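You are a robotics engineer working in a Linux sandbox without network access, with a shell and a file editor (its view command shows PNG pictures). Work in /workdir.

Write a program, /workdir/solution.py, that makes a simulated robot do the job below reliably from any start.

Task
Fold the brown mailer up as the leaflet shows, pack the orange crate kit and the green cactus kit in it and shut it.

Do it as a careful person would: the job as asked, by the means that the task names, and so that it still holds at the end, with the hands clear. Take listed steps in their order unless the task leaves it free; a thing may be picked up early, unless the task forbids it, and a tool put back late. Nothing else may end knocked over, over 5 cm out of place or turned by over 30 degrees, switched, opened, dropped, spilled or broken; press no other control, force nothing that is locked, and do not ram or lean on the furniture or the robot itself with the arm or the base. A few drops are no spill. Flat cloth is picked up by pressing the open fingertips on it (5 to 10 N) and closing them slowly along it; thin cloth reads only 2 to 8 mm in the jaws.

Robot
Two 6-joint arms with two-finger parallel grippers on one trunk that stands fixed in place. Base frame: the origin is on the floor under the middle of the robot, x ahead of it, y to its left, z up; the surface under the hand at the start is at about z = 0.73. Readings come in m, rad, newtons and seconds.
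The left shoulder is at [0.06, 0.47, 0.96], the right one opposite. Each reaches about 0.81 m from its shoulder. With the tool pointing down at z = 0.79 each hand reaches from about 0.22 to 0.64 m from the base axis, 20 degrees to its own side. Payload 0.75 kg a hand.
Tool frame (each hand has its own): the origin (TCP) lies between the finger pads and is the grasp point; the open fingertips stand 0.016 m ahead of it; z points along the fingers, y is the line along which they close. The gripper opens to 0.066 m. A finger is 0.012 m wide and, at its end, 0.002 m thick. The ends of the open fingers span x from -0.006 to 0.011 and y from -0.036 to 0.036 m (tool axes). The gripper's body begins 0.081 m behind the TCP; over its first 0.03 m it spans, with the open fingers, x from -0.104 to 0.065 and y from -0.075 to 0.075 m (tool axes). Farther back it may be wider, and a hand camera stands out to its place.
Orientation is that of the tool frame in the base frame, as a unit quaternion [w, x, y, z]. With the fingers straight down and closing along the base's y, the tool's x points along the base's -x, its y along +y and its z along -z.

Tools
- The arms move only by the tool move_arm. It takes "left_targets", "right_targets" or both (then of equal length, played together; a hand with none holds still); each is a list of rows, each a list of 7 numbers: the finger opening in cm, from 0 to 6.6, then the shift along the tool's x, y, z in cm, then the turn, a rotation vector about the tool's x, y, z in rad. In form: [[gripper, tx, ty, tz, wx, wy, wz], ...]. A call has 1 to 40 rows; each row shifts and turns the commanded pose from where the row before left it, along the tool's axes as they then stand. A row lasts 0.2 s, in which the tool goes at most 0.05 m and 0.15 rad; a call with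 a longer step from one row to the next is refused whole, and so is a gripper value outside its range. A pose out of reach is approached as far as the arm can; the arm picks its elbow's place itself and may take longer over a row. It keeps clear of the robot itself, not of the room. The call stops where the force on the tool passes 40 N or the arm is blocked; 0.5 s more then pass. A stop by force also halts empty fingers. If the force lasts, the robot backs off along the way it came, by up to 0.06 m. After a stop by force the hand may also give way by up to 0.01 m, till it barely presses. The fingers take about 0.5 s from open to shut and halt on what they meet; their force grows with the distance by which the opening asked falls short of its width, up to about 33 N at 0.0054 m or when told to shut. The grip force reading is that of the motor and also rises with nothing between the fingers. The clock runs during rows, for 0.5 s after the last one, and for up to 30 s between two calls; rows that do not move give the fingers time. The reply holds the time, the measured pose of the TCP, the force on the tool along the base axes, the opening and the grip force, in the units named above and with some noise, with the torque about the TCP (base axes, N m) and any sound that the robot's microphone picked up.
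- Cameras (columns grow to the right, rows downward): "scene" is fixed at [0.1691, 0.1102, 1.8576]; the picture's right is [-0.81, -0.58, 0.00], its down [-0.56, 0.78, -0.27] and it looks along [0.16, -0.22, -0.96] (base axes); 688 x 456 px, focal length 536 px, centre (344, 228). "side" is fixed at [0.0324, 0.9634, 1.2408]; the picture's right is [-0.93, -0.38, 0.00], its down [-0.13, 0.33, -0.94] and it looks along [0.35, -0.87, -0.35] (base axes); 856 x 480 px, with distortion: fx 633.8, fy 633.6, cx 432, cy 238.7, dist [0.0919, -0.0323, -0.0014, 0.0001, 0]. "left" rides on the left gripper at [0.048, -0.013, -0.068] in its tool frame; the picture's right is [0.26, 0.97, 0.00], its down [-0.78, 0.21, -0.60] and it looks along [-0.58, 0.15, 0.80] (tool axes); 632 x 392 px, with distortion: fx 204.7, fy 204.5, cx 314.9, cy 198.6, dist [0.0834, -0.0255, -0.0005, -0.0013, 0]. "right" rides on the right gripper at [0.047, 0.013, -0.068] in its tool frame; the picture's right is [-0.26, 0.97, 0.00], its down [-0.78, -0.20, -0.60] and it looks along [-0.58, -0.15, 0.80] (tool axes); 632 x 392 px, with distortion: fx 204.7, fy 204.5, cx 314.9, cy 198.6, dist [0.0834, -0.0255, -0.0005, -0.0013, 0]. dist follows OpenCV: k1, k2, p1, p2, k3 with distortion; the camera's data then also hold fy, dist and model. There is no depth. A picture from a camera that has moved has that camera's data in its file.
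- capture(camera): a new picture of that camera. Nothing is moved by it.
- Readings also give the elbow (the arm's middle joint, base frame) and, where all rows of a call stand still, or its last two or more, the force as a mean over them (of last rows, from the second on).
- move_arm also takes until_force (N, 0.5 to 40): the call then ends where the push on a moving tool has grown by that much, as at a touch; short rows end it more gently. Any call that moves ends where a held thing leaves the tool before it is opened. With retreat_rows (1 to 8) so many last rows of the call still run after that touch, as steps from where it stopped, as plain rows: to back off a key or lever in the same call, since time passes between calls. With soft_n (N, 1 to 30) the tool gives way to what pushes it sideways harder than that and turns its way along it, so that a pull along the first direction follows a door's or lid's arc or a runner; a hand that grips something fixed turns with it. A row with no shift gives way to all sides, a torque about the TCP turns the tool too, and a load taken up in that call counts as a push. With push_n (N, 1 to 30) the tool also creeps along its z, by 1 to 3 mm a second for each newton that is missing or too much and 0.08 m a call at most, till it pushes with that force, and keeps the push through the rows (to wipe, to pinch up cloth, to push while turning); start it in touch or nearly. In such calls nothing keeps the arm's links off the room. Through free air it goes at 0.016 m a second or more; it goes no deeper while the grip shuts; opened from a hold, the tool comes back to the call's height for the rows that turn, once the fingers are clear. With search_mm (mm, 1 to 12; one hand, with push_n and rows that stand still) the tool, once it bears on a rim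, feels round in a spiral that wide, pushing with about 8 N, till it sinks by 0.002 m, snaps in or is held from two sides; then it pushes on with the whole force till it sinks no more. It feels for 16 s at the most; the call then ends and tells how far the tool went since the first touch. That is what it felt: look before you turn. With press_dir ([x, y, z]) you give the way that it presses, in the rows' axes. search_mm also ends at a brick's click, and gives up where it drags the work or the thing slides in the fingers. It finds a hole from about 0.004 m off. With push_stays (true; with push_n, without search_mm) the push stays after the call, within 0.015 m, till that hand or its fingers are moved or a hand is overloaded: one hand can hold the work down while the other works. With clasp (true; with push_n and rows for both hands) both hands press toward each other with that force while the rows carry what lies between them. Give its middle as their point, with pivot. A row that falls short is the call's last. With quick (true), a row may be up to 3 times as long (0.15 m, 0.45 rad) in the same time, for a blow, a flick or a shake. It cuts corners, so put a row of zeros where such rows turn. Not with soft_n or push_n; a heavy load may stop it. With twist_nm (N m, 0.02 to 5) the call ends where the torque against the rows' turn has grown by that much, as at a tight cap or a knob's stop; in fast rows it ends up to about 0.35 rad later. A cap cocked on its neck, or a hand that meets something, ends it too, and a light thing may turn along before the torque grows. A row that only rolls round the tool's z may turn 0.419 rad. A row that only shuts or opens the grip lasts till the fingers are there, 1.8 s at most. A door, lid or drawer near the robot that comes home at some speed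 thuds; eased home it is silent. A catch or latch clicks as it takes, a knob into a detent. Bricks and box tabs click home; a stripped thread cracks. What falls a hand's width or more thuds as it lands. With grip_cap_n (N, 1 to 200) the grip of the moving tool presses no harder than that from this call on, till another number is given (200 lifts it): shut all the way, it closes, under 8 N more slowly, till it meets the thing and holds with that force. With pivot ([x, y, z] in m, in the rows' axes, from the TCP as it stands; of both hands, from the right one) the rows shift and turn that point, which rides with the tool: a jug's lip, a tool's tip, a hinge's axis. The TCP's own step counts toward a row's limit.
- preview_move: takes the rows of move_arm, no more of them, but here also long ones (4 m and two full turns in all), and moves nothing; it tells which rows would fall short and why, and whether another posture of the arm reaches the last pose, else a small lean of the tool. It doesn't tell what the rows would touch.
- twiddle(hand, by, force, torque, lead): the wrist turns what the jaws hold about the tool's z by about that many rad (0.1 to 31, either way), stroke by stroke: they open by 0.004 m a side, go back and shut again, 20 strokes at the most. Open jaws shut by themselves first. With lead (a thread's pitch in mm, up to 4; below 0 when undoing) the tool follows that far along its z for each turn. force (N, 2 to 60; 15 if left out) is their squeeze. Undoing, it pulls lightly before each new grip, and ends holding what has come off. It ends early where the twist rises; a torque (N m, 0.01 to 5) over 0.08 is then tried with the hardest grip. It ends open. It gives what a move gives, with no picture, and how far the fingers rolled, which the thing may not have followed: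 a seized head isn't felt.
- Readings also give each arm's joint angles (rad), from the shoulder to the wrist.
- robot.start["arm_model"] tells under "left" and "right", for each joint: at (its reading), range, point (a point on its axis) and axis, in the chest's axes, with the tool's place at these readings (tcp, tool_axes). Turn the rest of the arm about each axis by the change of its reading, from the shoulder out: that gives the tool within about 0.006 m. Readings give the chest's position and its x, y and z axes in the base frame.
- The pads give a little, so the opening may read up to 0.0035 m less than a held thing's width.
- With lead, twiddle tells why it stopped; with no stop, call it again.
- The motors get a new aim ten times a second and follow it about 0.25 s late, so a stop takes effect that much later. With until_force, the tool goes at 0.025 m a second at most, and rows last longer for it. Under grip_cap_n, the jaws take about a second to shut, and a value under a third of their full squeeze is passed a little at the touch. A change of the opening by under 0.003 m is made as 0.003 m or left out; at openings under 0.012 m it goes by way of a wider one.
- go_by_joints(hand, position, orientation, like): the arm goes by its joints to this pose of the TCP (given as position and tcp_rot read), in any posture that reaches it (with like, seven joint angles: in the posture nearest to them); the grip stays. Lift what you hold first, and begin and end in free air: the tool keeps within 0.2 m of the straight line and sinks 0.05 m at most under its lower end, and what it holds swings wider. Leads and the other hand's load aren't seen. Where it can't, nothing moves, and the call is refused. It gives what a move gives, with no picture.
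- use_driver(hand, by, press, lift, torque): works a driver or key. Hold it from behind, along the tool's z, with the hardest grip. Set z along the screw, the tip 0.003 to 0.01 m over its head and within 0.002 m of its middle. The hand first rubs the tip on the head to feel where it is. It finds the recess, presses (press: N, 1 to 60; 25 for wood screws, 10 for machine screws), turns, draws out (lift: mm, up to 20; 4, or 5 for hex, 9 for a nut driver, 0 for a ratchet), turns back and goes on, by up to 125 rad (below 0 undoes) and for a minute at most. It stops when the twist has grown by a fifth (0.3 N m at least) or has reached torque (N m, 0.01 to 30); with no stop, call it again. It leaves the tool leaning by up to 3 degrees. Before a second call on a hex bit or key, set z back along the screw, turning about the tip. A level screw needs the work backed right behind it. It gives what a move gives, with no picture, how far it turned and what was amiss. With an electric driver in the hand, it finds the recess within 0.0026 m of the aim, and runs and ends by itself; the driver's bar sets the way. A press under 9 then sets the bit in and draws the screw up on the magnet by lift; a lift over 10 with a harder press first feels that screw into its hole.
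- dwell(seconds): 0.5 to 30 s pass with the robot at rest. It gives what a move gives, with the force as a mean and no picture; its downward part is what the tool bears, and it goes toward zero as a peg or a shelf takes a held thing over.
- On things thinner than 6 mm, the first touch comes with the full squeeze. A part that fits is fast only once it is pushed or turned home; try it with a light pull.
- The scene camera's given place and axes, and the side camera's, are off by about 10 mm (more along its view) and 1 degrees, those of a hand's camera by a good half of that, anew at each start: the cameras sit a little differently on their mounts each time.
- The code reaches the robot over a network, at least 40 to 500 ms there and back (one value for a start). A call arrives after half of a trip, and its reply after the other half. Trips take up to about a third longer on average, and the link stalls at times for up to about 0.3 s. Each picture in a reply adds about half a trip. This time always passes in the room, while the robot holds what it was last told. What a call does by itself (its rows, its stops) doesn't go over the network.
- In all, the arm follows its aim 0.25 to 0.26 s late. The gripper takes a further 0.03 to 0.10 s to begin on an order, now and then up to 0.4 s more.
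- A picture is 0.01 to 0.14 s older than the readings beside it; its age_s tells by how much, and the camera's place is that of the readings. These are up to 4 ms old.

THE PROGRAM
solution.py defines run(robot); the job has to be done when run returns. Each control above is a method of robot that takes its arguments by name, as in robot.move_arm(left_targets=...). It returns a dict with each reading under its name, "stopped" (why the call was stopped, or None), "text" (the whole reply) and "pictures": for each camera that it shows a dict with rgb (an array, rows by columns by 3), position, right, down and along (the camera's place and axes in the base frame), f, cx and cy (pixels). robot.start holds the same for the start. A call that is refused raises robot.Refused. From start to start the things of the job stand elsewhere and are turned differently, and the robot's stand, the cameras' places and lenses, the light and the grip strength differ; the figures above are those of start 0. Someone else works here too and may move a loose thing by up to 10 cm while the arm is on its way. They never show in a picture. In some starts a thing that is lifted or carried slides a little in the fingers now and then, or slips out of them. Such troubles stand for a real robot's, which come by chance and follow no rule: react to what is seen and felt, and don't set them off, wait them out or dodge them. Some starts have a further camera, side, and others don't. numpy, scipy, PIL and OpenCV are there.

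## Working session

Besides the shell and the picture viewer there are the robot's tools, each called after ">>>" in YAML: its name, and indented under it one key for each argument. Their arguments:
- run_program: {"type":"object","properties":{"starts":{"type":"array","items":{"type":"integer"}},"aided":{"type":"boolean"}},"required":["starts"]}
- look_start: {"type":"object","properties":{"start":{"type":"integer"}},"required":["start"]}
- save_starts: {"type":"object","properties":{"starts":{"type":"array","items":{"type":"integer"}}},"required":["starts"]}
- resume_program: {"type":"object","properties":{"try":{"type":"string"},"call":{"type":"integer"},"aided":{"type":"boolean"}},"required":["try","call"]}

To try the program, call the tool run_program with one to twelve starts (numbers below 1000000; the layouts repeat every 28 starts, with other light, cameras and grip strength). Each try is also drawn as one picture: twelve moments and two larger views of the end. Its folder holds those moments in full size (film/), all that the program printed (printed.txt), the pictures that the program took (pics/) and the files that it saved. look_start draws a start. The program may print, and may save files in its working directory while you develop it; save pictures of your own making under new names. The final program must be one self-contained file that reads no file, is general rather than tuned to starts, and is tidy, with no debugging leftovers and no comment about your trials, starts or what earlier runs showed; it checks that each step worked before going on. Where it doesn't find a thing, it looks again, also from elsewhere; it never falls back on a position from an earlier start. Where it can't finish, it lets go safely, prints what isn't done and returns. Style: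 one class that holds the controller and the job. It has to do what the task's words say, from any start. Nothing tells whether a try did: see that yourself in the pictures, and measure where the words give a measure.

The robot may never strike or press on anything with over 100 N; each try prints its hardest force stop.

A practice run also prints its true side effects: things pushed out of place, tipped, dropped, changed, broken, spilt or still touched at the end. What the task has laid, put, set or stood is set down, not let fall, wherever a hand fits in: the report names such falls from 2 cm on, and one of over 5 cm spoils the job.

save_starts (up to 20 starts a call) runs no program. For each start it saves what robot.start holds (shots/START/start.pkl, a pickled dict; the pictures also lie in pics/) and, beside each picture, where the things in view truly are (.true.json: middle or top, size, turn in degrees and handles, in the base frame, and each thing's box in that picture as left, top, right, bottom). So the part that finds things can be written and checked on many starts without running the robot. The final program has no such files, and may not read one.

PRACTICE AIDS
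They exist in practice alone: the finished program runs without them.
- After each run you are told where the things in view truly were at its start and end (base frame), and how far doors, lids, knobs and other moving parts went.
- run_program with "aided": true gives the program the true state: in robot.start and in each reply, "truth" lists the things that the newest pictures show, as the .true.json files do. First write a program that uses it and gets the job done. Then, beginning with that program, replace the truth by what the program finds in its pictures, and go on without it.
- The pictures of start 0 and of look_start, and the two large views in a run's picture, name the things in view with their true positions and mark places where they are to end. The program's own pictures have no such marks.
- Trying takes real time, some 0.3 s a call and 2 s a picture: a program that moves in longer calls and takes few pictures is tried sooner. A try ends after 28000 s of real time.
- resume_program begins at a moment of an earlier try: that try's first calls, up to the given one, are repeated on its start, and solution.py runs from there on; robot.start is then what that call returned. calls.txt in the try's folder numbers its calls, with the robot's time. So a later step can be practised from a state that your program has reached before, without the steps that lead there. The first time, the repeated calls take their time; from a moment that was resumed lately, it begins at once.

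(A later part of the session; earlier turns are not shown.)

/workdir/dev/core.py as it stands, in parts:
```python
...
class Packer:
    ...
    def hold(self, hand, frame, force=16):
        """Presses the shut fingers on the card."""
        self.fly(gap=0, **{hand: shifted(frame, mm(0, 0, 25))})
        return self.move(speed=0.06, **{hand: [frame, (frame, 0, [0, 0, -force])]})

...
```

```bash
cd /workdir/dev; for f in exp15.py exp17.py exp18.py exp19.py exp20.py exp21.py ; do echo "#### $f"; cat $f; done; cat /workdir/tmp/d2.py
```

```text
#### exp15.py
from exp14 import *
import exp9
def crack(d,h,holder=(10,-8,180,70,180),H=5.2):
    o=HANDS[h=='left']; d.sync(); off=np.zeros(3)
    def k(phi,t,i,H=0,dz=0,out=0,al=0):
        T,g,F=edgekey(d,h,phi,t,i,0,dz,out); return shifted(T,off),g,d.toward(h,-H*turn(1,-al)[:,0])
    for n in('top','inner','outer'): d.fold[own(h,n)]=0
    d.fly(gap=OPEN,**{h:d.spot(h,(190,0,120),180,80,90),o:[d.spot(o,(120,0,130),180,60,90),d.spot(o,(holder[0]+5,holder[1],110),*holder[2:])]})
    hold2(d,o,d.spot(o,(*holder[:2],3),*holder[2:]),gap=.026)
    d.fly(**{h:k(0,0,0,dz=20,out=10)[0]}); d.move(speed=.04,**{h:[k(0,0,0,dz=-3,out=10)]}); d.q('table '+d.err(h))
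    off[2]=(d.tip(h)-d.goal[h][0])[2,3]-.0015
    braced(d,h,[k(0,0,0,0,-2,out=4),k(0,0,0,4,-2),k(0,0,0,8,-2)],3,'pressed')
    O=d.toward(h,[1,0,0]); off+=O*((d.tip(h)-d.goal[h][0])[:3,3]@O); d.p('off',off*1000)
    braced(d,h,[k(0,2,2,8),k(1,4,4,7),k(3,7,7,H,al=5),k(6,10,10,H,al=8),k(7,14,13,H,al=12),k(4,24,13,H,al=18)],2,'lift')
    braced(d,h,[k(0,36,11,6,al=30),k(0,50,11,6,al=45),k(0,62,11,6,al=58)],1,'push')
    d.move(speed=.1,**{h:[k(0,62,11),k(0,55,5,out=12,dz=5),k(0,40,0,out=25,dz=10)],o:(*d.goal[o][:2],[0,0,-18])}); d.q('released'); d.mark(h+'cracked')
def first(d,h):
    o=HANDS[h=='left']; d.sync(); d.readfold(own(h,'top')); t0=d.fold[own(h,'top')]; k=lambda *a,**kw:N(d,h,*a,**kw)
    T=k(0,t0,0,48,45,0)[0]
    d.fly(gap=0,**{h:[d.spot(h,(245,-20,70),180,55,90),shifted(T,d.toward(h,mm(22,0,10))),shifted(T,d.toward(h,mm(12,0,0)))]}); d.fold[own(h,'top')]=0
    t=max(t0+14,35)
    steps(d,[k(0,t0,0,48,45,0),k(10,t-3,5,42,45,0),k(25,t,7,35,45,0,1),k(45,t,7,30,45,0,1),k(65,t,7,30,45,0,1),k(80,t,7,30,45,0,1),k(92,t,7,30,45,0,1)],4,hand=h,tag='up')
    d.move(speed=.1,**{h:[k(70,t-5,4,30,45,0),k(50,t0,0,30,45,0),k(35,t0,0,30,45,0)]}); d.q('raised'); d.lift(o,by=100); d.mark(h+'raised')
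def pinchpose(d,h,p,pitch=10): return d.spot(h,p,180,90,-90)@pose(rotation=turn(1,pitch))
def rise(d,h,wall,leave):
    d.sync(); ear=wall+' ear'; d.readfold(wall,own(h,ear)); b=d.fold[wall]; S=1 if wall=='back' else -1
    at=lambda b,z=0,x=0:pinchpose(d,h,d.on(h,ear,(85+41,S*(56.5+32),1.5),{wall:b,ear:90})+[x,0,z]+[0,-.18*z,0])
    d.fly(gap=.04,**{h:[at(b,45,3),at(b,0,3)]}); d.move(rest=3,grip=12,**{h:(at(b),0)}); d.q('pinched '+G(d,h)+d.err(h))
    d.move(speed=.05,rest=1,**{h:[at(a) for a in np.linspace(b,95,4)[1:]]}); d.q('pulled '+d.err(h))
    d.move(speed=.02,**{h:at(leave)}); d.move(rest=2,grip=200,**{h:[(at(leave),.01),(at(leave),.035)]}); d.q('left '+d.err(h))
    d.move(speed=.1,**{h:at(leave,30)})
def clamp(d,h,z=16):
    d.sync(); d.readfold('back','front',own(h,'back ear'),own(h,'front ear'))
    a,b=[d.on(h,w+' ear',(138,S*(56.5+28),1.5),{w+' ear':90}) for w,S in(('back',1),('front',-1))]; m=(a+b)/2; d.p('tips',a,b)
    at=lambda z,y:pinchpose(d,h,(85,y+22*.18,z))
    d.fly(gap=.036,**{h:[at(z+45,m[1]-8),at(z,m[1])]}); d.pic(h); d.q('there '+d.err(h))
    d.move(rest=3,grip=7,**{h:(at(z,m[1]),0)}); d.q('pinched '+G(d,h)+d.err(h)); d.pic(h)
    steps(d,[(at(9,0),0,[0,0,-6]),(at(3,0),0,[0,0,-12]),(at(3,0),0,[0,0,-20])],1,hand=h,tag='slide',speed=.03)
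    d.move(rest=2,grip=200,**{h:(at(3,0),0,[0,0,-14])}); d.q('clamped '+G(d,h)+d.err(h)); d.pic(h); d.mark(h+'clamped')
def second(d,h):
    d.sync(); d.readfold(own(h,'top'),own(h,'outer')); t0=d.fold[own(h,'top')]; p0=d.fold[own(h,'outer')]; k=lambda *a,**kw:N(d,h,*a,**kw)
    d.fold[own(h,'top')]=0; t=t0+12
    steps(d,[k(p0,t0,0,42,45,10),k(65,t,4,42,50,30,.5),k(80,t+3,5,42,55,45,1),k(90,t+10,7,42,55,55,1.5,0)],2,hand=h,tag='up'); d.mark(h+'up')
    steps(d,[k(90,60,11,42,55,58,2,1),k(90,78,11,42,60,58,2,1.5),k(90,92,11,43,68,None,2,1.5),k(90,100,20,44,72,None,2,1)],1,hand=h,tag='top',rest=1); d.pic(h); d.mark(h+'top')
    steps(d,[k(90,98,45,46,78,None,2,1),k(90,95,65,47,82,None,2,1),k(90,92,80,48,86,None,2,1),k(90,90,90,48,90,None,0,2)],1,hand=h,tag='in',rest=1); d.mark(h+'in')
    T,g,F=d.goal[h]; d.move(rest=3,grip=10,**{h:(T,0,F)}); d.q('shut '+G(d,h))
    d.move(rest=2,**{h:(T,0,[0,0,-12])}); d.q('down '+G(d,h)); d.mark(h+'shut'); d.pic(h)
    if 'click' in d.heard: d.move(speed=.05,rest=3,grip=200,**{h:[(T,g) for g in (.016,.022,.03)]}); d.q('opened '+G(d,h)); d.pic(h); d.mark(h+'opened')
def ears2(d,h,holder=(5,-10,180,72,180),top=158):
    o=HANDS[h=='left']; d.sync(); d.readfold('back','lid','front')
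    d.fly(**{h:[d.spot(h,(160,0,110),180,60,60),d.spot(h,(190,30,85),180,31,25)],o:[d.spot(o,(150,0,120),180,60,90),d.spot(o,(holder[0]+20,holder[1],120),*holder[2:])]})
    hold2(d,o,d.spot(o,(*holder[:2],3),*holder[2:]),gap=.026)
    exp9.ear2(d,h,'back ear',top); exp9.ear2(d,h,'front ear',top); d.lift(o,by=95); d.pic(h); d.pic(o); d.mark(h+'ears')
def hold_walls(d,o):
    d.fly(gap=.04,**{o:[d.spot(o,(70,-40,140),180,85,150),d.spot(o,(90,-40,140),180,90,0),pinchpose(d,o,(85,-20,115))]})
    rise(d,o,'front',86); rise(d,o,'back',80); clamp(d,o)
#### exp17.py
from exp16 import *
def curl(d,h):
    o=HANDS[h=='left']; d.sync(); d.readfold(own(h,'top')); t0=d.fold[own(h,'top')]; k=lambda phi,t,i,s,Fn=0,Ft=0:N(d,h,phi,t,i,s,45,0,Fn,Ft,0)
    T=k(0,t0,0,48)[0]
    d.fly(gap=0,**{h:[d.spot(h,(245,0,70),180,55,90),shifted(T,d.toward(h,mm(22,0,10))),shifted(T,d.toward(h,mm(12,0,0)))]}); d.fold[own(h,'top')]=0
    steps(d,[k(0,t0,0,48),k(10,t0+10,5,42),k(25,45,8,32,1.5),k(42,48,8,28,1.5),k(32,70,10,30,2),k(20,100,11,32,2.5,-.5),k(10,125,11,32,2.5,-1),k(8,140,11,32,2.5,-1)],2,hand=h,tag='curl')
    d.move(speed=.08,**{h:[k(10,100,5,32),k(12,70,0,32),k(12,45,0,32)]}); d.fly(**{h:d.spot(h,(215,0,70),180,48,90)}); d.q('curled'); d.mark(h+'curled')
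def jaw(d,h,B,sl,g,F=(0,0),y=0):
    m=np.add(B,g/2*e2(sl+90))
    return d.spot(h,(m[0],y,m[1]),180,sl,90)@pose(rotation=turn(1,np.interp(sl,[58,80],[0,-20]))),g/1000,d.toward(h,[F[0],0,F[1]])
def roll(d,h):
    d.sync(); d.readfold(own(h,'top'),own(h,'outer')); p0=d.fold[own(h,'outer')]; d.fold[own(h,'top')]=0
    def k(phi,sl,over,push=0):
        R=np.array([88,1.5])+63*e2(phi)+1.5*e2(phi-90); B=R-over*e2(max(sl,phi)); B[1]=max(B[1],1.5)
        return jaw(d,h,B,sl,57,push*e2(phi+90))
    T=k(p0,44,6)[0]
    d.fly(gap=.057,**{h:[shifted(T,d.toward(h,mm(70,0,40))),shifted(T,d.toward(h,mm(45,0,12)))]}); d.move(speed=.06,**{h:shifted(T,d.toward(h,mm(12,0,-3)))})
    steps(d,[k(p0,44,6),k(p0+10,44,8,1),k(40,44,10,1.5),k(55,46,12,1.5),k(70,50,13,1.5),k(82,54,14,2),k(91,57,16,2.5)],2,hand=h,tag='up'); d.mark(h+'up')
    J=lambda z,sl,g,Fz=0,Fx=-1:jaw(d,h,(89.5,z),sl,g,(Fx,Fz))
    steps(d,[J(42,64,55,-1.5),J(36,70,52,-2),J(28,76,44,-2),J(22,82,33,-2),J(18,87,23,-2,0),J(16,90,16,-2,0)],1,hand=h,tag='in',rest=1,speed=.04); d.mark(h+'in')
    T=J(16,90,10)[0]; d.move(rest=8,grip=6,**{h:(T,0,[0,0,-3])}); d.q('shut '+G(d,h))
    d.move(rest=2,**{h:(T,0,[0,0,-12])}); d.q('down '+G(d,h)); d.mark(h+'shut'); d.pic(h)
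    if 'click' in d.heard: d.move(**{h:T}); d.grip(h,.03); d.q('opened '+G(d,h)); d.pic(h); d.mark(h+'opened')
def walls(d,o,holder=(-5,-8,180,68,180)):
    d.lift(o,by=100)
    d.fly(gap=.04,**{o:[d.spot(o,(70,-40,140),180,85,150),d.spot(o,(90,-40,140),180,90,0),pinchpose(d,o,(85,-20,115))]})
    rise(d,o,'back',82,F=4); rise(d,o,'front',87,F=3)
    d.fly(gap=.04,**{o:[d.spot(o,(90,-40,140),180,90,0),d.spot(o,(70,-40,140),180,85,150),d.spot(o,(holder[0]+5,holder[1],110),*holder[2:])]}); d.sync()
    hold2(d,o,d.spot(o,(*holder[:2],3),*holder[2:])); d.q('held'); d.mark('walls')
def rise(d,h,wall,leave,top=95,F=3):
    d.sync(); ear=wall+' ear'; d.readfold(wall,own(h,ear)); b0=d.fold[wall]; S=1 if wall=='back' else -1
    def at(b,z=0,x=0):
        pitch=b-68 if S>0 else 98-b
        return pinchpose(d,h,d.on(h,ear,(85+38,S*(56.5+35),1.5),{wall:b,ear:90})+[x,0,z]+[0,-.18*z,0],pitch)
    d.fly(gap=.056,**{h:[at(b0,40,3),at(b0,0,3)]}); d.move(**{h:(at(b0),.012)}); d.grip(h,0); d.q('pinched '+G(d,h)+d.err(h))
    d.move(speed=.05,spin=.4,rest=1,**{h:[(at(a),0,[0,0,-F*j/3]) for j,a in enumerate(np.linspace(b0,top,4))]}); d.q('pulled '+d.err(h))
    d.move(speed=.02,spin=.2,**{h:at(leave)}); d.grip(h,.04); d.q('left '+d.err(h))
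    d.move(speed=.1,**{h:at(leave,40)})
#### exp18.py
from exp17 import *
def okey(d,h,phi,sl,over,push=0):
    R=np.array([88,1.5])+63*e2(phi)+1.5*e2(phi-90); B=R-over*e2(max(sl,phi)); B[1]=max(B[1],1.5)
    return jaw(d,h,B,sl,57,push*e2(phi+90))
def tilt(d,h):
    d.sync(); d.readfold(own(h,'top'),own(h,'outer')); p0=d.fold[own(h,'outer')]; d.fold[own(h,'top')]=0; k=lambda *a:okey(d,h,*a)
    T=k(p0,44,6)[0]
    d.fly(gap=.057,**{h:[shifted(T,d.toward(h,mm(70,0,40))),shifted(T,d.toward(h,mm(45,0,12)))]}); d.move(speed=.06,**{h:shifted(T,d.toward(h,mm(12,0,-3)))})
    steps(d,[k(p0,44,6),k(p0+10,44,8,1),k(40,44,10,1.5),k(55,46,12,1.5),k(70,50,13,1.5),k(76,52,14,1.5)],6,hand=h,tag='up')
    steps(d,[k(55,46,12),k(40,44,10),k(22,44,10)],3,hand=h,tag='back')
def holdback(d,h,F=10,top=93):
    d.lift(h,by=100)
    d.fly(gap=.04,**{h:[d.spot(h,(70,-40,140),180,85,150),d.spot(h,(90,-40,140),180,90,0),pinchpose(d,h,(85,-20,115))]})
    d.sync(); ear='back ear'; d.readfold('back',own(h,ear)); b0=d.fold['back']
    def at(b,z=0,x=0): return pinchpose(d,h,d.on(h,ear,(85+38,56.5+30,1.5),{'back':b,ear:90})+[x,0,z]+[0,-.18*z,0],b-70)
    d.fly(gap=.056,**{h:[at(b0,45,3),at(b0,0,3)]}); d.move(**{h:(at(b0),.012)}); d.grip(h,0); d.q('pinched '+G(d,h)+d.err(h))
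    d.move(speed=.05,spin=.4,rest=1,**{h:[(at(a),0,[0,0,-F*j/3]) for j,a in enumerate(np.linspace(b0,top,4))]}); d.q('pulled '+d.err(h)); d.mark('held')
def roll(d,h):
    d.sync(); k=lambda *a:okey(d,h,*a)
    steps(d,[k(40,44,10,1.5),k(55,46,12,1.5),k(70,50,13,1.5),k(82,54,14,2),k(91,57,16,2.5)],3,hand=h,tag='up'); d.mark(h+'up')
    J=lambda z,sl,g,Fz=0,Fx=-1:jaw(d,h,(89.5,z),sl,g,(Fx,Fz))
    steps(d,[J(42,64,55,-1.5),J(36,70,52,-2),J(28,76,44,-2),J(22,82,33,-2),J(18,87,23,-2,0),J(16,90,16,-2,0)],1,hand=h,tag='in',rest=1,speed=.04); d.mark(h+'in')
    T=J(16,90,10)[0]; d.move(rest=8,grip=6,**{h:(T,0,[0,0,-3])}); d.q('shut '+G(d,h))
    d.move(rest=2,**{h:(T,0,[0,0,-12])}); d.q('down '+G(d,h)); d.mark(h+'shut'); d.pic(h)
    if 'click' in d.heard: d.move(**{h:T}); d.grip(h,.03); d.q('opened '+G(d,h)); d.pic(h); d.mark(h+'opened')
def jaw(d,h,B,sl,g,F=(0,0)):
    m=np.add(B,g/2*e2(sl+90)); y=np.interp(sl,[58,85],[-16,-9])
    return d.spot(h,(m[0],y,m[1]),180,sl,90)@pose(rotation=turn(1,np.interp(sl,[50,80],[-5,-21]))),g/1000,d.toward(h,[F[0],0,F[1]])
def roll(d,h):
    d.sync(); k=lambda *a:okey(d,h,*a)
    steps(d,[k(30,44,10),k(40,44,10,1.5),k(55,46,12,1.5),k(70,50,13,1.5),k(82,54,14,2),k(91,57,16,2.5)],3,hand=h,tag='up'); d.mark(h+'up')
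    J=lambda z,sl,g,Fz=0,Fx=-1:jaw(d,h,(89.5,z),sl,g,(Fx,Fz))
    steps(d,[J(43,64,50,-1.5),J(38,70,44,-2),J(33,76,36,-2),J(30,82,27,-2),J(28,87,20,-2,0),J(28,90,15,-2,0)],1,hand=h,tag='in',rest=1,speed=.04); d.mark(h+'in')
    T=J(28,90,10)[0]; d.move(rest=8,grip=6,**{h:(T,0,[0,0,-3])}); d.q('shut '+G(d,h))
    d.move(rest=2,**{h:(T,0,[0,0,-12])}); d.q('down '+G(d,h)); d.mark(h+'shut'); d.pic(h)
    if 'click' in d.heard: d.move(**{h:T}); d.grip(h,.03); d.q('opened '+G(d,h)); d.pic(h); d.mark(h+'opened')
def nip(d,h,name,point,heading,change={},up=1,back=0):
    """tool in the plane of a panel, pointing along heading (flat blank), pads on its faces"""
    z=np.r_[e2(heading),0]; y=np.array([0,0,up]); M=np.diag([SIDE[h],1,1])
    F=panel_frames(d.fold|{own(h,k):a for k,a in change.items()})[own(h,name)]
    return d.mailer()@F@pose(M@(mm(*point,1.5)-z*back/1000),M@np.c_[np.cross(y,z),y,z]@np.diag([1,SIDE[h],1]))
def unwing(d,h):
    T=d.goal[h][0]; d.fly(**{h:[shifted(T,d.toward(h,mm(70,0,10))),d.spot(h,(190,20,170),180,70,45)]})
    d.sync(); d.readfold('back','lid',own(h,'wing')); w=d.fold[own(h,'wing')]
    at=lambda a,back=0:nip(d,h,'wing',(112,186),242,{'wing':a},back=back)
    d.fly(gap=.04,**{h:[at(w,50),at(w)]}); d.grip(h,0); d.q('pinched '+G(d,h)+d.err(h))
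    steps(d,[at(a) for a in np.linspace(w,-38,8)],4,hand=h); steps(d,[at(a) for a in(-20,-5)],4,hand=h); d.grip(h,.04); d.q('let go')
    d.fly(**{h:[at(-5,50),d.spot(h,(190,20,170),180,70,45)]}); d.readfold(own(h,'wing'),'lid'); d.sync()
    T=okey(d,h,22,44,10)[0]; d.fly(gap=.057,**{h:[shifted(T,d.toward(h,mm(70,0,30))),shifted(T,d.toward(h,mm(25,0,0)))]}); d.mark('unwinged')
def rollin(d,h):
    d.sync(); J=lambda z,sl,g,Fz=0,Fx=-1:jaw(d,h,(89.5,z),sl,g,(Fx,Fz))
    steps(d,[J(43,64,50,-1.5),J(38,70,44,-2),J(33,76,36,-2),J(30,82,27,-2),J(28,87,20,-2,0),J(28,90,15,-2,0)],2,hand=h,tag='in',rest=1,speed=.04); d.mark(h+'in')
    T=J(28,90,10)[0]; d.move(rest=8,grip=6,**{h:(T,0,[0,0,-3])}); d.q('shut '+G(d,h))
    d.move(rest=2,**{h:(T,0,[0,0,-12])}); d.q('down '+G(d,h)); d.mark(h+'shut'); d.pic(h)
    if 'click' in d.heard: d.move(**{h:T}); d.grip(h,.03); d.q('opened '+G(d,h)); d.pic(h); d.mark(h+'opened')
def finish(d,h):
    T=d.goal[h][0]; d.move(**{h:(T,0,[0,0,-3])})
    for cap in (8,11,15,200):
        d.move(rest=4,grip=cap,**{h:(T,0,[0,0,-3])}); d.q(f'cap{cap} '+G(d,h)); d.p([round(d.truth[LONG[own(h,n)]]['now'],1) for n in('outer','top','inner','front')])
        if 'click' in d.heard: break
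    d.mark('tight')
    if 'click' not in d.heard:
        for a in (6,12,-6,-12):
            d.move(rest=2,**{h:(T@pose(rotation=turn(0,a)),0,[0,0,-8])}); d.q(f'rock{a} '+G(d,h)); d.p([round(d.truth[LONG[own(h,n)]]['now'],1) for n in('outer','top','inner','front')])
            if 'click' in d.heard: break
    d.move(**{h:T}); d.grip(h,.03); d.q('opened '+G(d,h)); d.pic(h); d.pic('left'); d.mark(h+'opened')
def fine(d,h,tag): d.q(tag+' '+G(d,h)+str([round(d.truth['brown mailer '[:0]+n]['now'],1) for n in(h+' outer wall',h+' wall top',h+' inner wall')]))
def finish(d,h):
    T=d.goal[h][0]; d.move(**{h:(T,0,[0,0,-3])})
    for g in (.016,.0125,.009,0):
        d.grip(h,g); fine(d,h,f'gap{g}')
        if 'click' in d.heard: break
    d.mark('tight')
    if 'click' not in d.heard:
        for a in (6,12,-6,-12):
            d.move(rest=2,**{h:(T@pose(rotation=turn(0,a)),0,[0,0,-8])}); fine(d,h,f'rock{a}')
            if 'click' in d.heard: break
    d.move(**{h:T}); d.grip(h,.03); d.q('opened '+G(d,h)); d.pic(h); d.pic('left'); d.mark(h+'opened')
#### exp19.py
from exp18 import *
def free(d):
    d.move(left=d.goal['left'][0]); d.grip('left',.035); d.q('let go')
    d.move(speed=.1,**{h:d.goal[h][0]@pose(mm(0,0,-65)) for h in HANDS}); d.sync()
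    d.fly(gap=.04,right=d.spot('right',(150,-10,130),180,80,120),left=[d.spot('left',(120,-40,140),180,90,0),d.spot('left',(170,-20,130),180,85,90)]); d.q('free'); d.readfold()
def roll2(d,h):
    d.sync(); d.readfold(own(h,'top'),own(h,'outer')); p0=d.fold[own(h,'outer')]; d.fold[own(h,'top')]=0; k=lambda *a:okey(d,h,*a)
    T=k(p0,44,6)[0]
    d.fly(gap=.057,**{h:[shifted(T,d.toward(h,mm(70,0,40))),shifted(T,d.toward(h,mm(45,0,12)))]}); d.move(speed=.06,**{h:shifted(T,d.toward(h,mm(12,0,-3)))})
    steps(d,[k(p0,44,6),k(p0+10,44,8,1),k(40,44,10,1.5),k(55,46,12,1.5),k(70,50,13,1.5),k(82,54,14,2),k(91,57,16,2.5)],4,hand=h,tag='up'); d.mark(h+'up')
    J=lambda z,sl,g,Fz=0,Fx=-1:jaw(d,h,(89.5,z),sl,g,(Fx,Fz))
    steps(d,[J(43,64,50,-1.5),J(38,70,44,-2),J(33,76,36,-2),J(30,82,27,-2),J(28,87,20,-2,0),J(28,90,15,-2,0)],2,hand=h,tag='in',speed=.04); d.mark(h+'in')
    T=J(28,90,10)[0]; d.heard=''
    for n in range(3):
        d.move(**{h:(T,.015,[0,0,-3])}); d.grip(h,0); fine(d,h,'shut')
        if n: 
            for a in (10,-10,0): d.move(rest=1,**{h:(T@pose(rotation=turn(0,a)),0,[0,0,-8])}); fine(d,h,f'rock{a}')
        d.move(**{h:T}); d.grip(h,.025); fine(d,h,'opened')
        if 'click' in d.heard: break
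    d.mark(h+'latched')
def side2(d):
    free(d); crack(d,'left',(15,-14,180,68,180)); curl(d,'left'); roll2(d,'left')
#### exp20.py
from exp19 import *
def tipkey(d,h,phi,t,i,s,F=(0,0)):
    p=chain(phi,t,i,s)+2*e2(phi+t+i-90)
    return d.spot(h,(p[0],0,max(p[1],3)),180,45,90),0,d.toward(h,[F[0],0,F[1]])
def raise_side(d,h,holder):
    o=HANDS[h=='left']; d.sync()
    for n in('top','inner','outer'): d.fold[own(h,n)]=0
    d.fly(gap=OPEN,**{h:d.spot(h,(190,0,120),180,80,90),o:[d.spot(o,(120,0,130),180,60,90),d.spot(o,(holder[0]+5,holder[1],110),*holder[2:])]})
    hold2(d,o,d.spot(o,(*holder[:2],3),*holder[2:]),gap=.026); d.sync()
    d.pry(h,o,d.swinger(h,'inner',0,90),62,42,8); d.q('released'); k=lambda *a:tipkey(d,h,*a)
    T=k(0,0,10,50)[0]
    d.fly(gap=0,**{h:[d.spot(h,(250,0,45),180,55,90),shifted(T,d.toward(h,mm(30,0,-4)))]})
    steps(d,[shifted(T,d.toward(h,mm(0,0,-4))),k(6,5,20,42),k(20,8,30,38),k(40,8,30,38),k(60,8,28,38),k(80,8,28,38)],3,hand=h,tag='up')
    d.move(speed=.12,**{h:[k(60,5,20,38),k(40,0,15,38),k(30,0,10,42)]}); d.q('raised'); d.mark(h+'raised')
def crease(d,h,r=64):
    d.sync(); d.readfold(own(h,'outer')); p=d.fold[own(h,'outer')]; d.fold[own(h,'outer')]=0
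    def k(phi,sl,g,back=0,push=0):
        m=np.array([88,1.5])+63*e2(phi)+(r-63+back)*e2(sl)
        return d.spot(h,(m[0],-5,m[1]),180,sl,90),g/1000,d.toward(h,-push*np.insert(e2(phi),1,0))
    d.fly(gap=.06,**{h:[d.spot(h,(225,-5,95),180,50,90),k(p,p+18,60,85)[0]]}); d.move(speed=.1,**{h:[k(p,p+16,56,40),k(p,p+10,40)]}); d.q('in '+d.err(h))
    d.move(**{h:k(p,p+8,14)}); d.grip(h,0); d.q('pinched '+G(d,h)+d.err(h)); d.pic(h)
    steps(d,[k(p,p+20,0,0,3),k(p-3,p+30,0,0,4),k(33,80,0,0,4),k(28,83,0,0,2)],1,hand=h,tag='twist',spin=.5)
    d.move(**{h:k(30,62,0)}); d.grip(h,.04); d.q('opened'); d.fly(**{h:k(30,62,40,85)[0]}); d.q('creased'); d.mark(h+'creased')
def curl(d,h):
    d.sync(); d.readfold(own(h,'outer')); p=d.fold[own(h,'outer')]; d.fold[own(h,'outer')]=0; k=lambda *a:tipkey(d,h,*a)
    T=k(p,15,5,30)[0]
    d.fly(gap=0,**{h:[d.spot(h,(230,0,90),180,48,90),shifted(T,d.toward(h,mm(25,0,-12)))]})
    steps(d,[k(p,20,8,30),k(p+10,42,15,28,(-1.5,0)),k(32,70,20,27,(-2,-.5)),k(18,100,20,26,(-2,-2)),k(8,125,20,24,(-1.5,-3)),k(2,145,18,22,(-1,-5)),k(0,155,15,20,(0,-8))],1,hand=h,tag='curl')
    d.move(speed=.05,**{h:[k(5,120,10,24),k(10,90,5,28)]}); d.move(speed=.1,**{h:[k(12,50,0,30),shifted(k(12,45,0,30)[0],d.toward(h,mm(30,0,0)))]}); d.q('curled'); d.mark(h+'curled')
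def roll2(d,h,rock=False):
    d.sync(); d.readfold(own(h,'top'),own(h,'outer')); p0=d.fold[own(h,'outer')]; d.fold[own(h,'top')]=0; k=lambda *a:okey(d,h,*a)
    T=k(p0,44,6)[0]
    d.fly(gap=.057,**{h:[shifted(T,d.toward(h,mm(85,0,10))),shifted(T,d.toward(h,mm(60,0,3)))]}); d.move(speed=.08,**{h:shifted(T,d.toward(h,mm(12,0,-3)))}); d.q('near')
    steps(d,[k(p0,44,6),k(p0+10,44,8,1),k(40,44,10,1.5),k(55,46,12,1.5),k(70,50,13,1.5),k(82,54,14,2),k(91,57,16,2.5)],4,hand=h,tag='up'); d.mark(h+'up')
    J=lambda z,sl,g,Fz=0,Fx=-1:jaw(d,h,(89.5,z),sl,g,(Fx,Fz))
    steps(d,[J(43,64,50,-1.5),J(38,70,44,-2),J(33,76,36,-2),J(30,82,27,-2),J(28,87,20,-2,0),J(28,90,15,-2,0)],2,hand=h,tag='in',speed=.04); d.mark(h+'in')
    T=J(28,90,10)[0]; d.heard=''
    for n in range(3):
        d.move(**{h:(T,.015,[0,0,-3])}); d.grip(h,0); fine(d,h,'shut')
        if n: 
            for a in (8,0): d.move(rest=1,**{h:(T@pose(rotation=turn(0,a*SIDE[h])),0,[0,0,-8])}); fine(d,h,f'rock{a}')
        d.move(**{h:T}); d.grip(h,.025); fine(d,h,'opened')
        if 'click' in d.heard: break
    d.mark(h+'latched')
def side2(d):
    free(d); raise_side(d,'left',(15,-14,180,68,180)); crease(d,'left'); curl(d,'left'); roll2(d,'left')
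#### exp21.py
from exp20 import *
def tamp(d,h):
    d.sync(); T=d.goal[h][0]
    d.move(speed=.1,**{h:shifted(T,mm(0,0,55))}); d.grip(h,0); fine(d,h,'above')
    k=lambda z,F=0:(d.spot(h,(84.5,-5,z),180,88,0+90),0,[0,0,-F])
    d.fly(**{h:k(80)[0]})
    for F in (0,4,8,14,20):
        d.move(speed=.04,rest=2,**{h:k(66,F)}); fine(d,h,f'F{F} '+d.err(h))
        if 'click' in d.heard: break
    d.move(speed=.1,**{h:k(90)}); fine(d,h,'up'); d.mark('tamped')
import sys,os; sys.path.insert(0,'/workdir/dev')
from geo import *
import importlib
X=importlib.import_module(os.environ.get('X','exp4'))
class D(Dry,Packer):
    def q(s,*a): pass
    def pic(s,*a): pass
    def err(s,h): return ''
    def dwell(s,t): pass
    def p(s,*a): pass
    def mark(s,*a): pass
    def sync(s,*a): pass
    def grip(s,h,g,cap=200): s.goal[h]=(s.goal[h][0],g,s.goal[h][2]); return g
    def readfold(s,*a): pass
X.relook=lambda *a:None
d=D(R0(21)); d.verbose=bool(os.environ.get('V')); d.begin(.38,-.045,-90)
UP={'back':75,'lid':-12,'front':75,'right wing':65}|{f'{h} {e} ear':87 for h in HANDS for e in('front','back')}
d.fly(gap=OPEN,**{h:d.spot(h,(150,0,170),180,85,90) for h in HANDS})
for f in sys.argv[1:]:
    print('==',f); exec(f if '(' in f or '=' in f else f'X.{f}(d)'); print(d.rows*.2,'s')
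if os.environ.get('SHOW'): d.show(*map(int,os.environ['SHOW'].split(',')))
```

```bash
cd /workdir; ls runs | tail -12; ls runs/067*; ls pics tmp | head -60
```

```text
056_start49
057_start49
058_start49
059_start49
060_start49
061_start49
062_start49
063_start49
064_start49
065_start49
066_start49
067_start49
calls.txt
ck_lowered.pkl
film
film.png
log.pkl
log.txt
pics
printed.txt
solution.py
pics:

tmp:
F
a.png
avg.npy
avg.py
avg2.npy
c.py
cal11.pkl
cal11b.pkl
cal62.pkl
d1.py
d2.py
el.py
f1.py
f2.py
f3.py
f4.py
f5.py
f6.py
f7.py
f8.py
g.py
g1.py
g2.py
j.py
j2.py
j3.py
lay.py
lay2.py
m0.png
m1.png
m2.png
mont.py
ortho.py
pl.py
pv.py
s1.py
s2.py
t1.py
t2.py
```

```bash
cd /workdir
ls runs/060_start49 runs/067_start49/film; dev/K 67 | tail -25
```

```text
runs/060_start49:
calls.txt
ck_packed.pkl
ck_tucked.pkl
ck_winged.pkl
film
film.png
log.pkl
log.txt
p_00_scene.png
p_01_right.png
pics
printed.txt
solution.py

runs/067_start49/film:
00_545s.png
01_545s.png
02_546s.png
03_546s.png
04_546s.png
05_546s.png
06_575s.png
07_575s.png
08_575s.png
09_575s.png
10_588s.png
11_588s.png
304 552s pinched g1.8 f32.9 g1.8 f32.5 | 0.371 -0.023 -96.0 0 lid=-8 rlw=-5 tf=-1
305 556s in g2.9 f32.9 l e[-2.1 0. -0.3] F[9.6 -10.1 -1.4]r e[-0.5 1.1 -0.2] F[8.2 6.8 0.] | 0.373 -0.022 -97.0 0 llw=92 lid=-8 rlw=90 tf=-1
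306 558s down g2.9 f33.4 l e[-1.9 -8. 0.7] F[6.2 -9.8 -4.3]r e[-0.1 1.7 1.3] F[1.2 1.5 4.3] | 0.377 -0.022 0.733 -97.0 1 llw=93 lid=22 rlw=91 tf=-1
307 560s down g2.9 f33.2 l e[-2.2 -3.1 -6.] F[1.4 -2.4 2.6]r e[2.3 0.6 1.] F[0.9 0.3 4.9] | 0.378 -0.021 0.734 -97.0 1 llw=94 lid=50 rlw=91
308 561s down g2.9 f33.5 l e[-4.8 -6.9 -2.7] F[-0.3 -1.1 -6.6]r e[1.3 0.8 0.4] F[1.2 0.9 -5.3] | 0.377 -0.022 0.733 -96.0 1 llw=92 lid=30 rlw=92 tf=-1
309 564s let go | 0.369 -0.021 -91.0 0 llw=83 lid=24 rlw=83 tf=-1
310 565s lowered | 0.368 -0.022 -91.0 0 llw=83 lid=23 rlw=82 tf=-1
311 568s away | 0.368 -0.022 -91.0 0 llw=83 rlw=82 tf=-1
CHECKPOINT lowered call 311 clock 568.3
313 575s held l e[5.3 1.4 -3.] F[-4.2 6.4 16.6] | 0.368 -0.03 -91.0 0 bw=91 fw=89 llw=83 lid=23 rlw=82 tf=-1
315 577s pinched g1.8 f33.1 r e[1.1 1.6 -1.8] F[-1.2 -1.7 0.3] | 0.368 -0.03 -91.0 0 bw=91 fw=90 llw=81 lid=20 rlw=79
316 579s r e[6.1 1.1 5.7] F[0.9 -1.5 4.1] g2.0 | 0.367 -0.031 -92.0 0 fw=90 llw=88 lid=39 rlw=87 tf=21
317 580s r e[-0.7 1.6 0.4] F[3.2 -1.1 -0.3] g2.0 | 0.367 -0.031 -92.0 0 fw=90 llw=88 lid=45 rlw=88 tf=34
318 582s r e[-1.8 0. -4.5] F[5.1 1.6 -3.2] g2.0 | 0.372 -0.031 -90.0 1 llw=89 lid=52 rlw=88 tf=51
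319 584s r e[-2.4 0. -5.2] F[6.5 2.9 -5.] g2.9 | 0.382 -0.037 0.743 -84.0 8 fw=90 llw=89 rlw=88 tf=75
320 585s r e[-2.8 0.1 -4.8] F[4.9 1.9 -3.6] g3.6 | 0.383 -0.038 0.747 -84.0 10 fw=90 llw=89 rlw=88 tf=83
321 586s r e[6.4 -1.9 3.5] F[2. -4.8 8.8] g4.6 | 0.384 -0.038 0.745 -83.0 9 fw=90 llw=89 rlw=88 tf=89
322 588s r e[14.5 -3.5 10.7] F[2.9 -8.1 10.9] g5.7 | 0.386 -0.037 0.743 -82.0 7 fw=90 llw=89 rlw=88 tf=92
322 588s JAM | 0.386 -0.037 0.743 -82.0 7 fw=90 llw=89 rlw=88 tf=92
```

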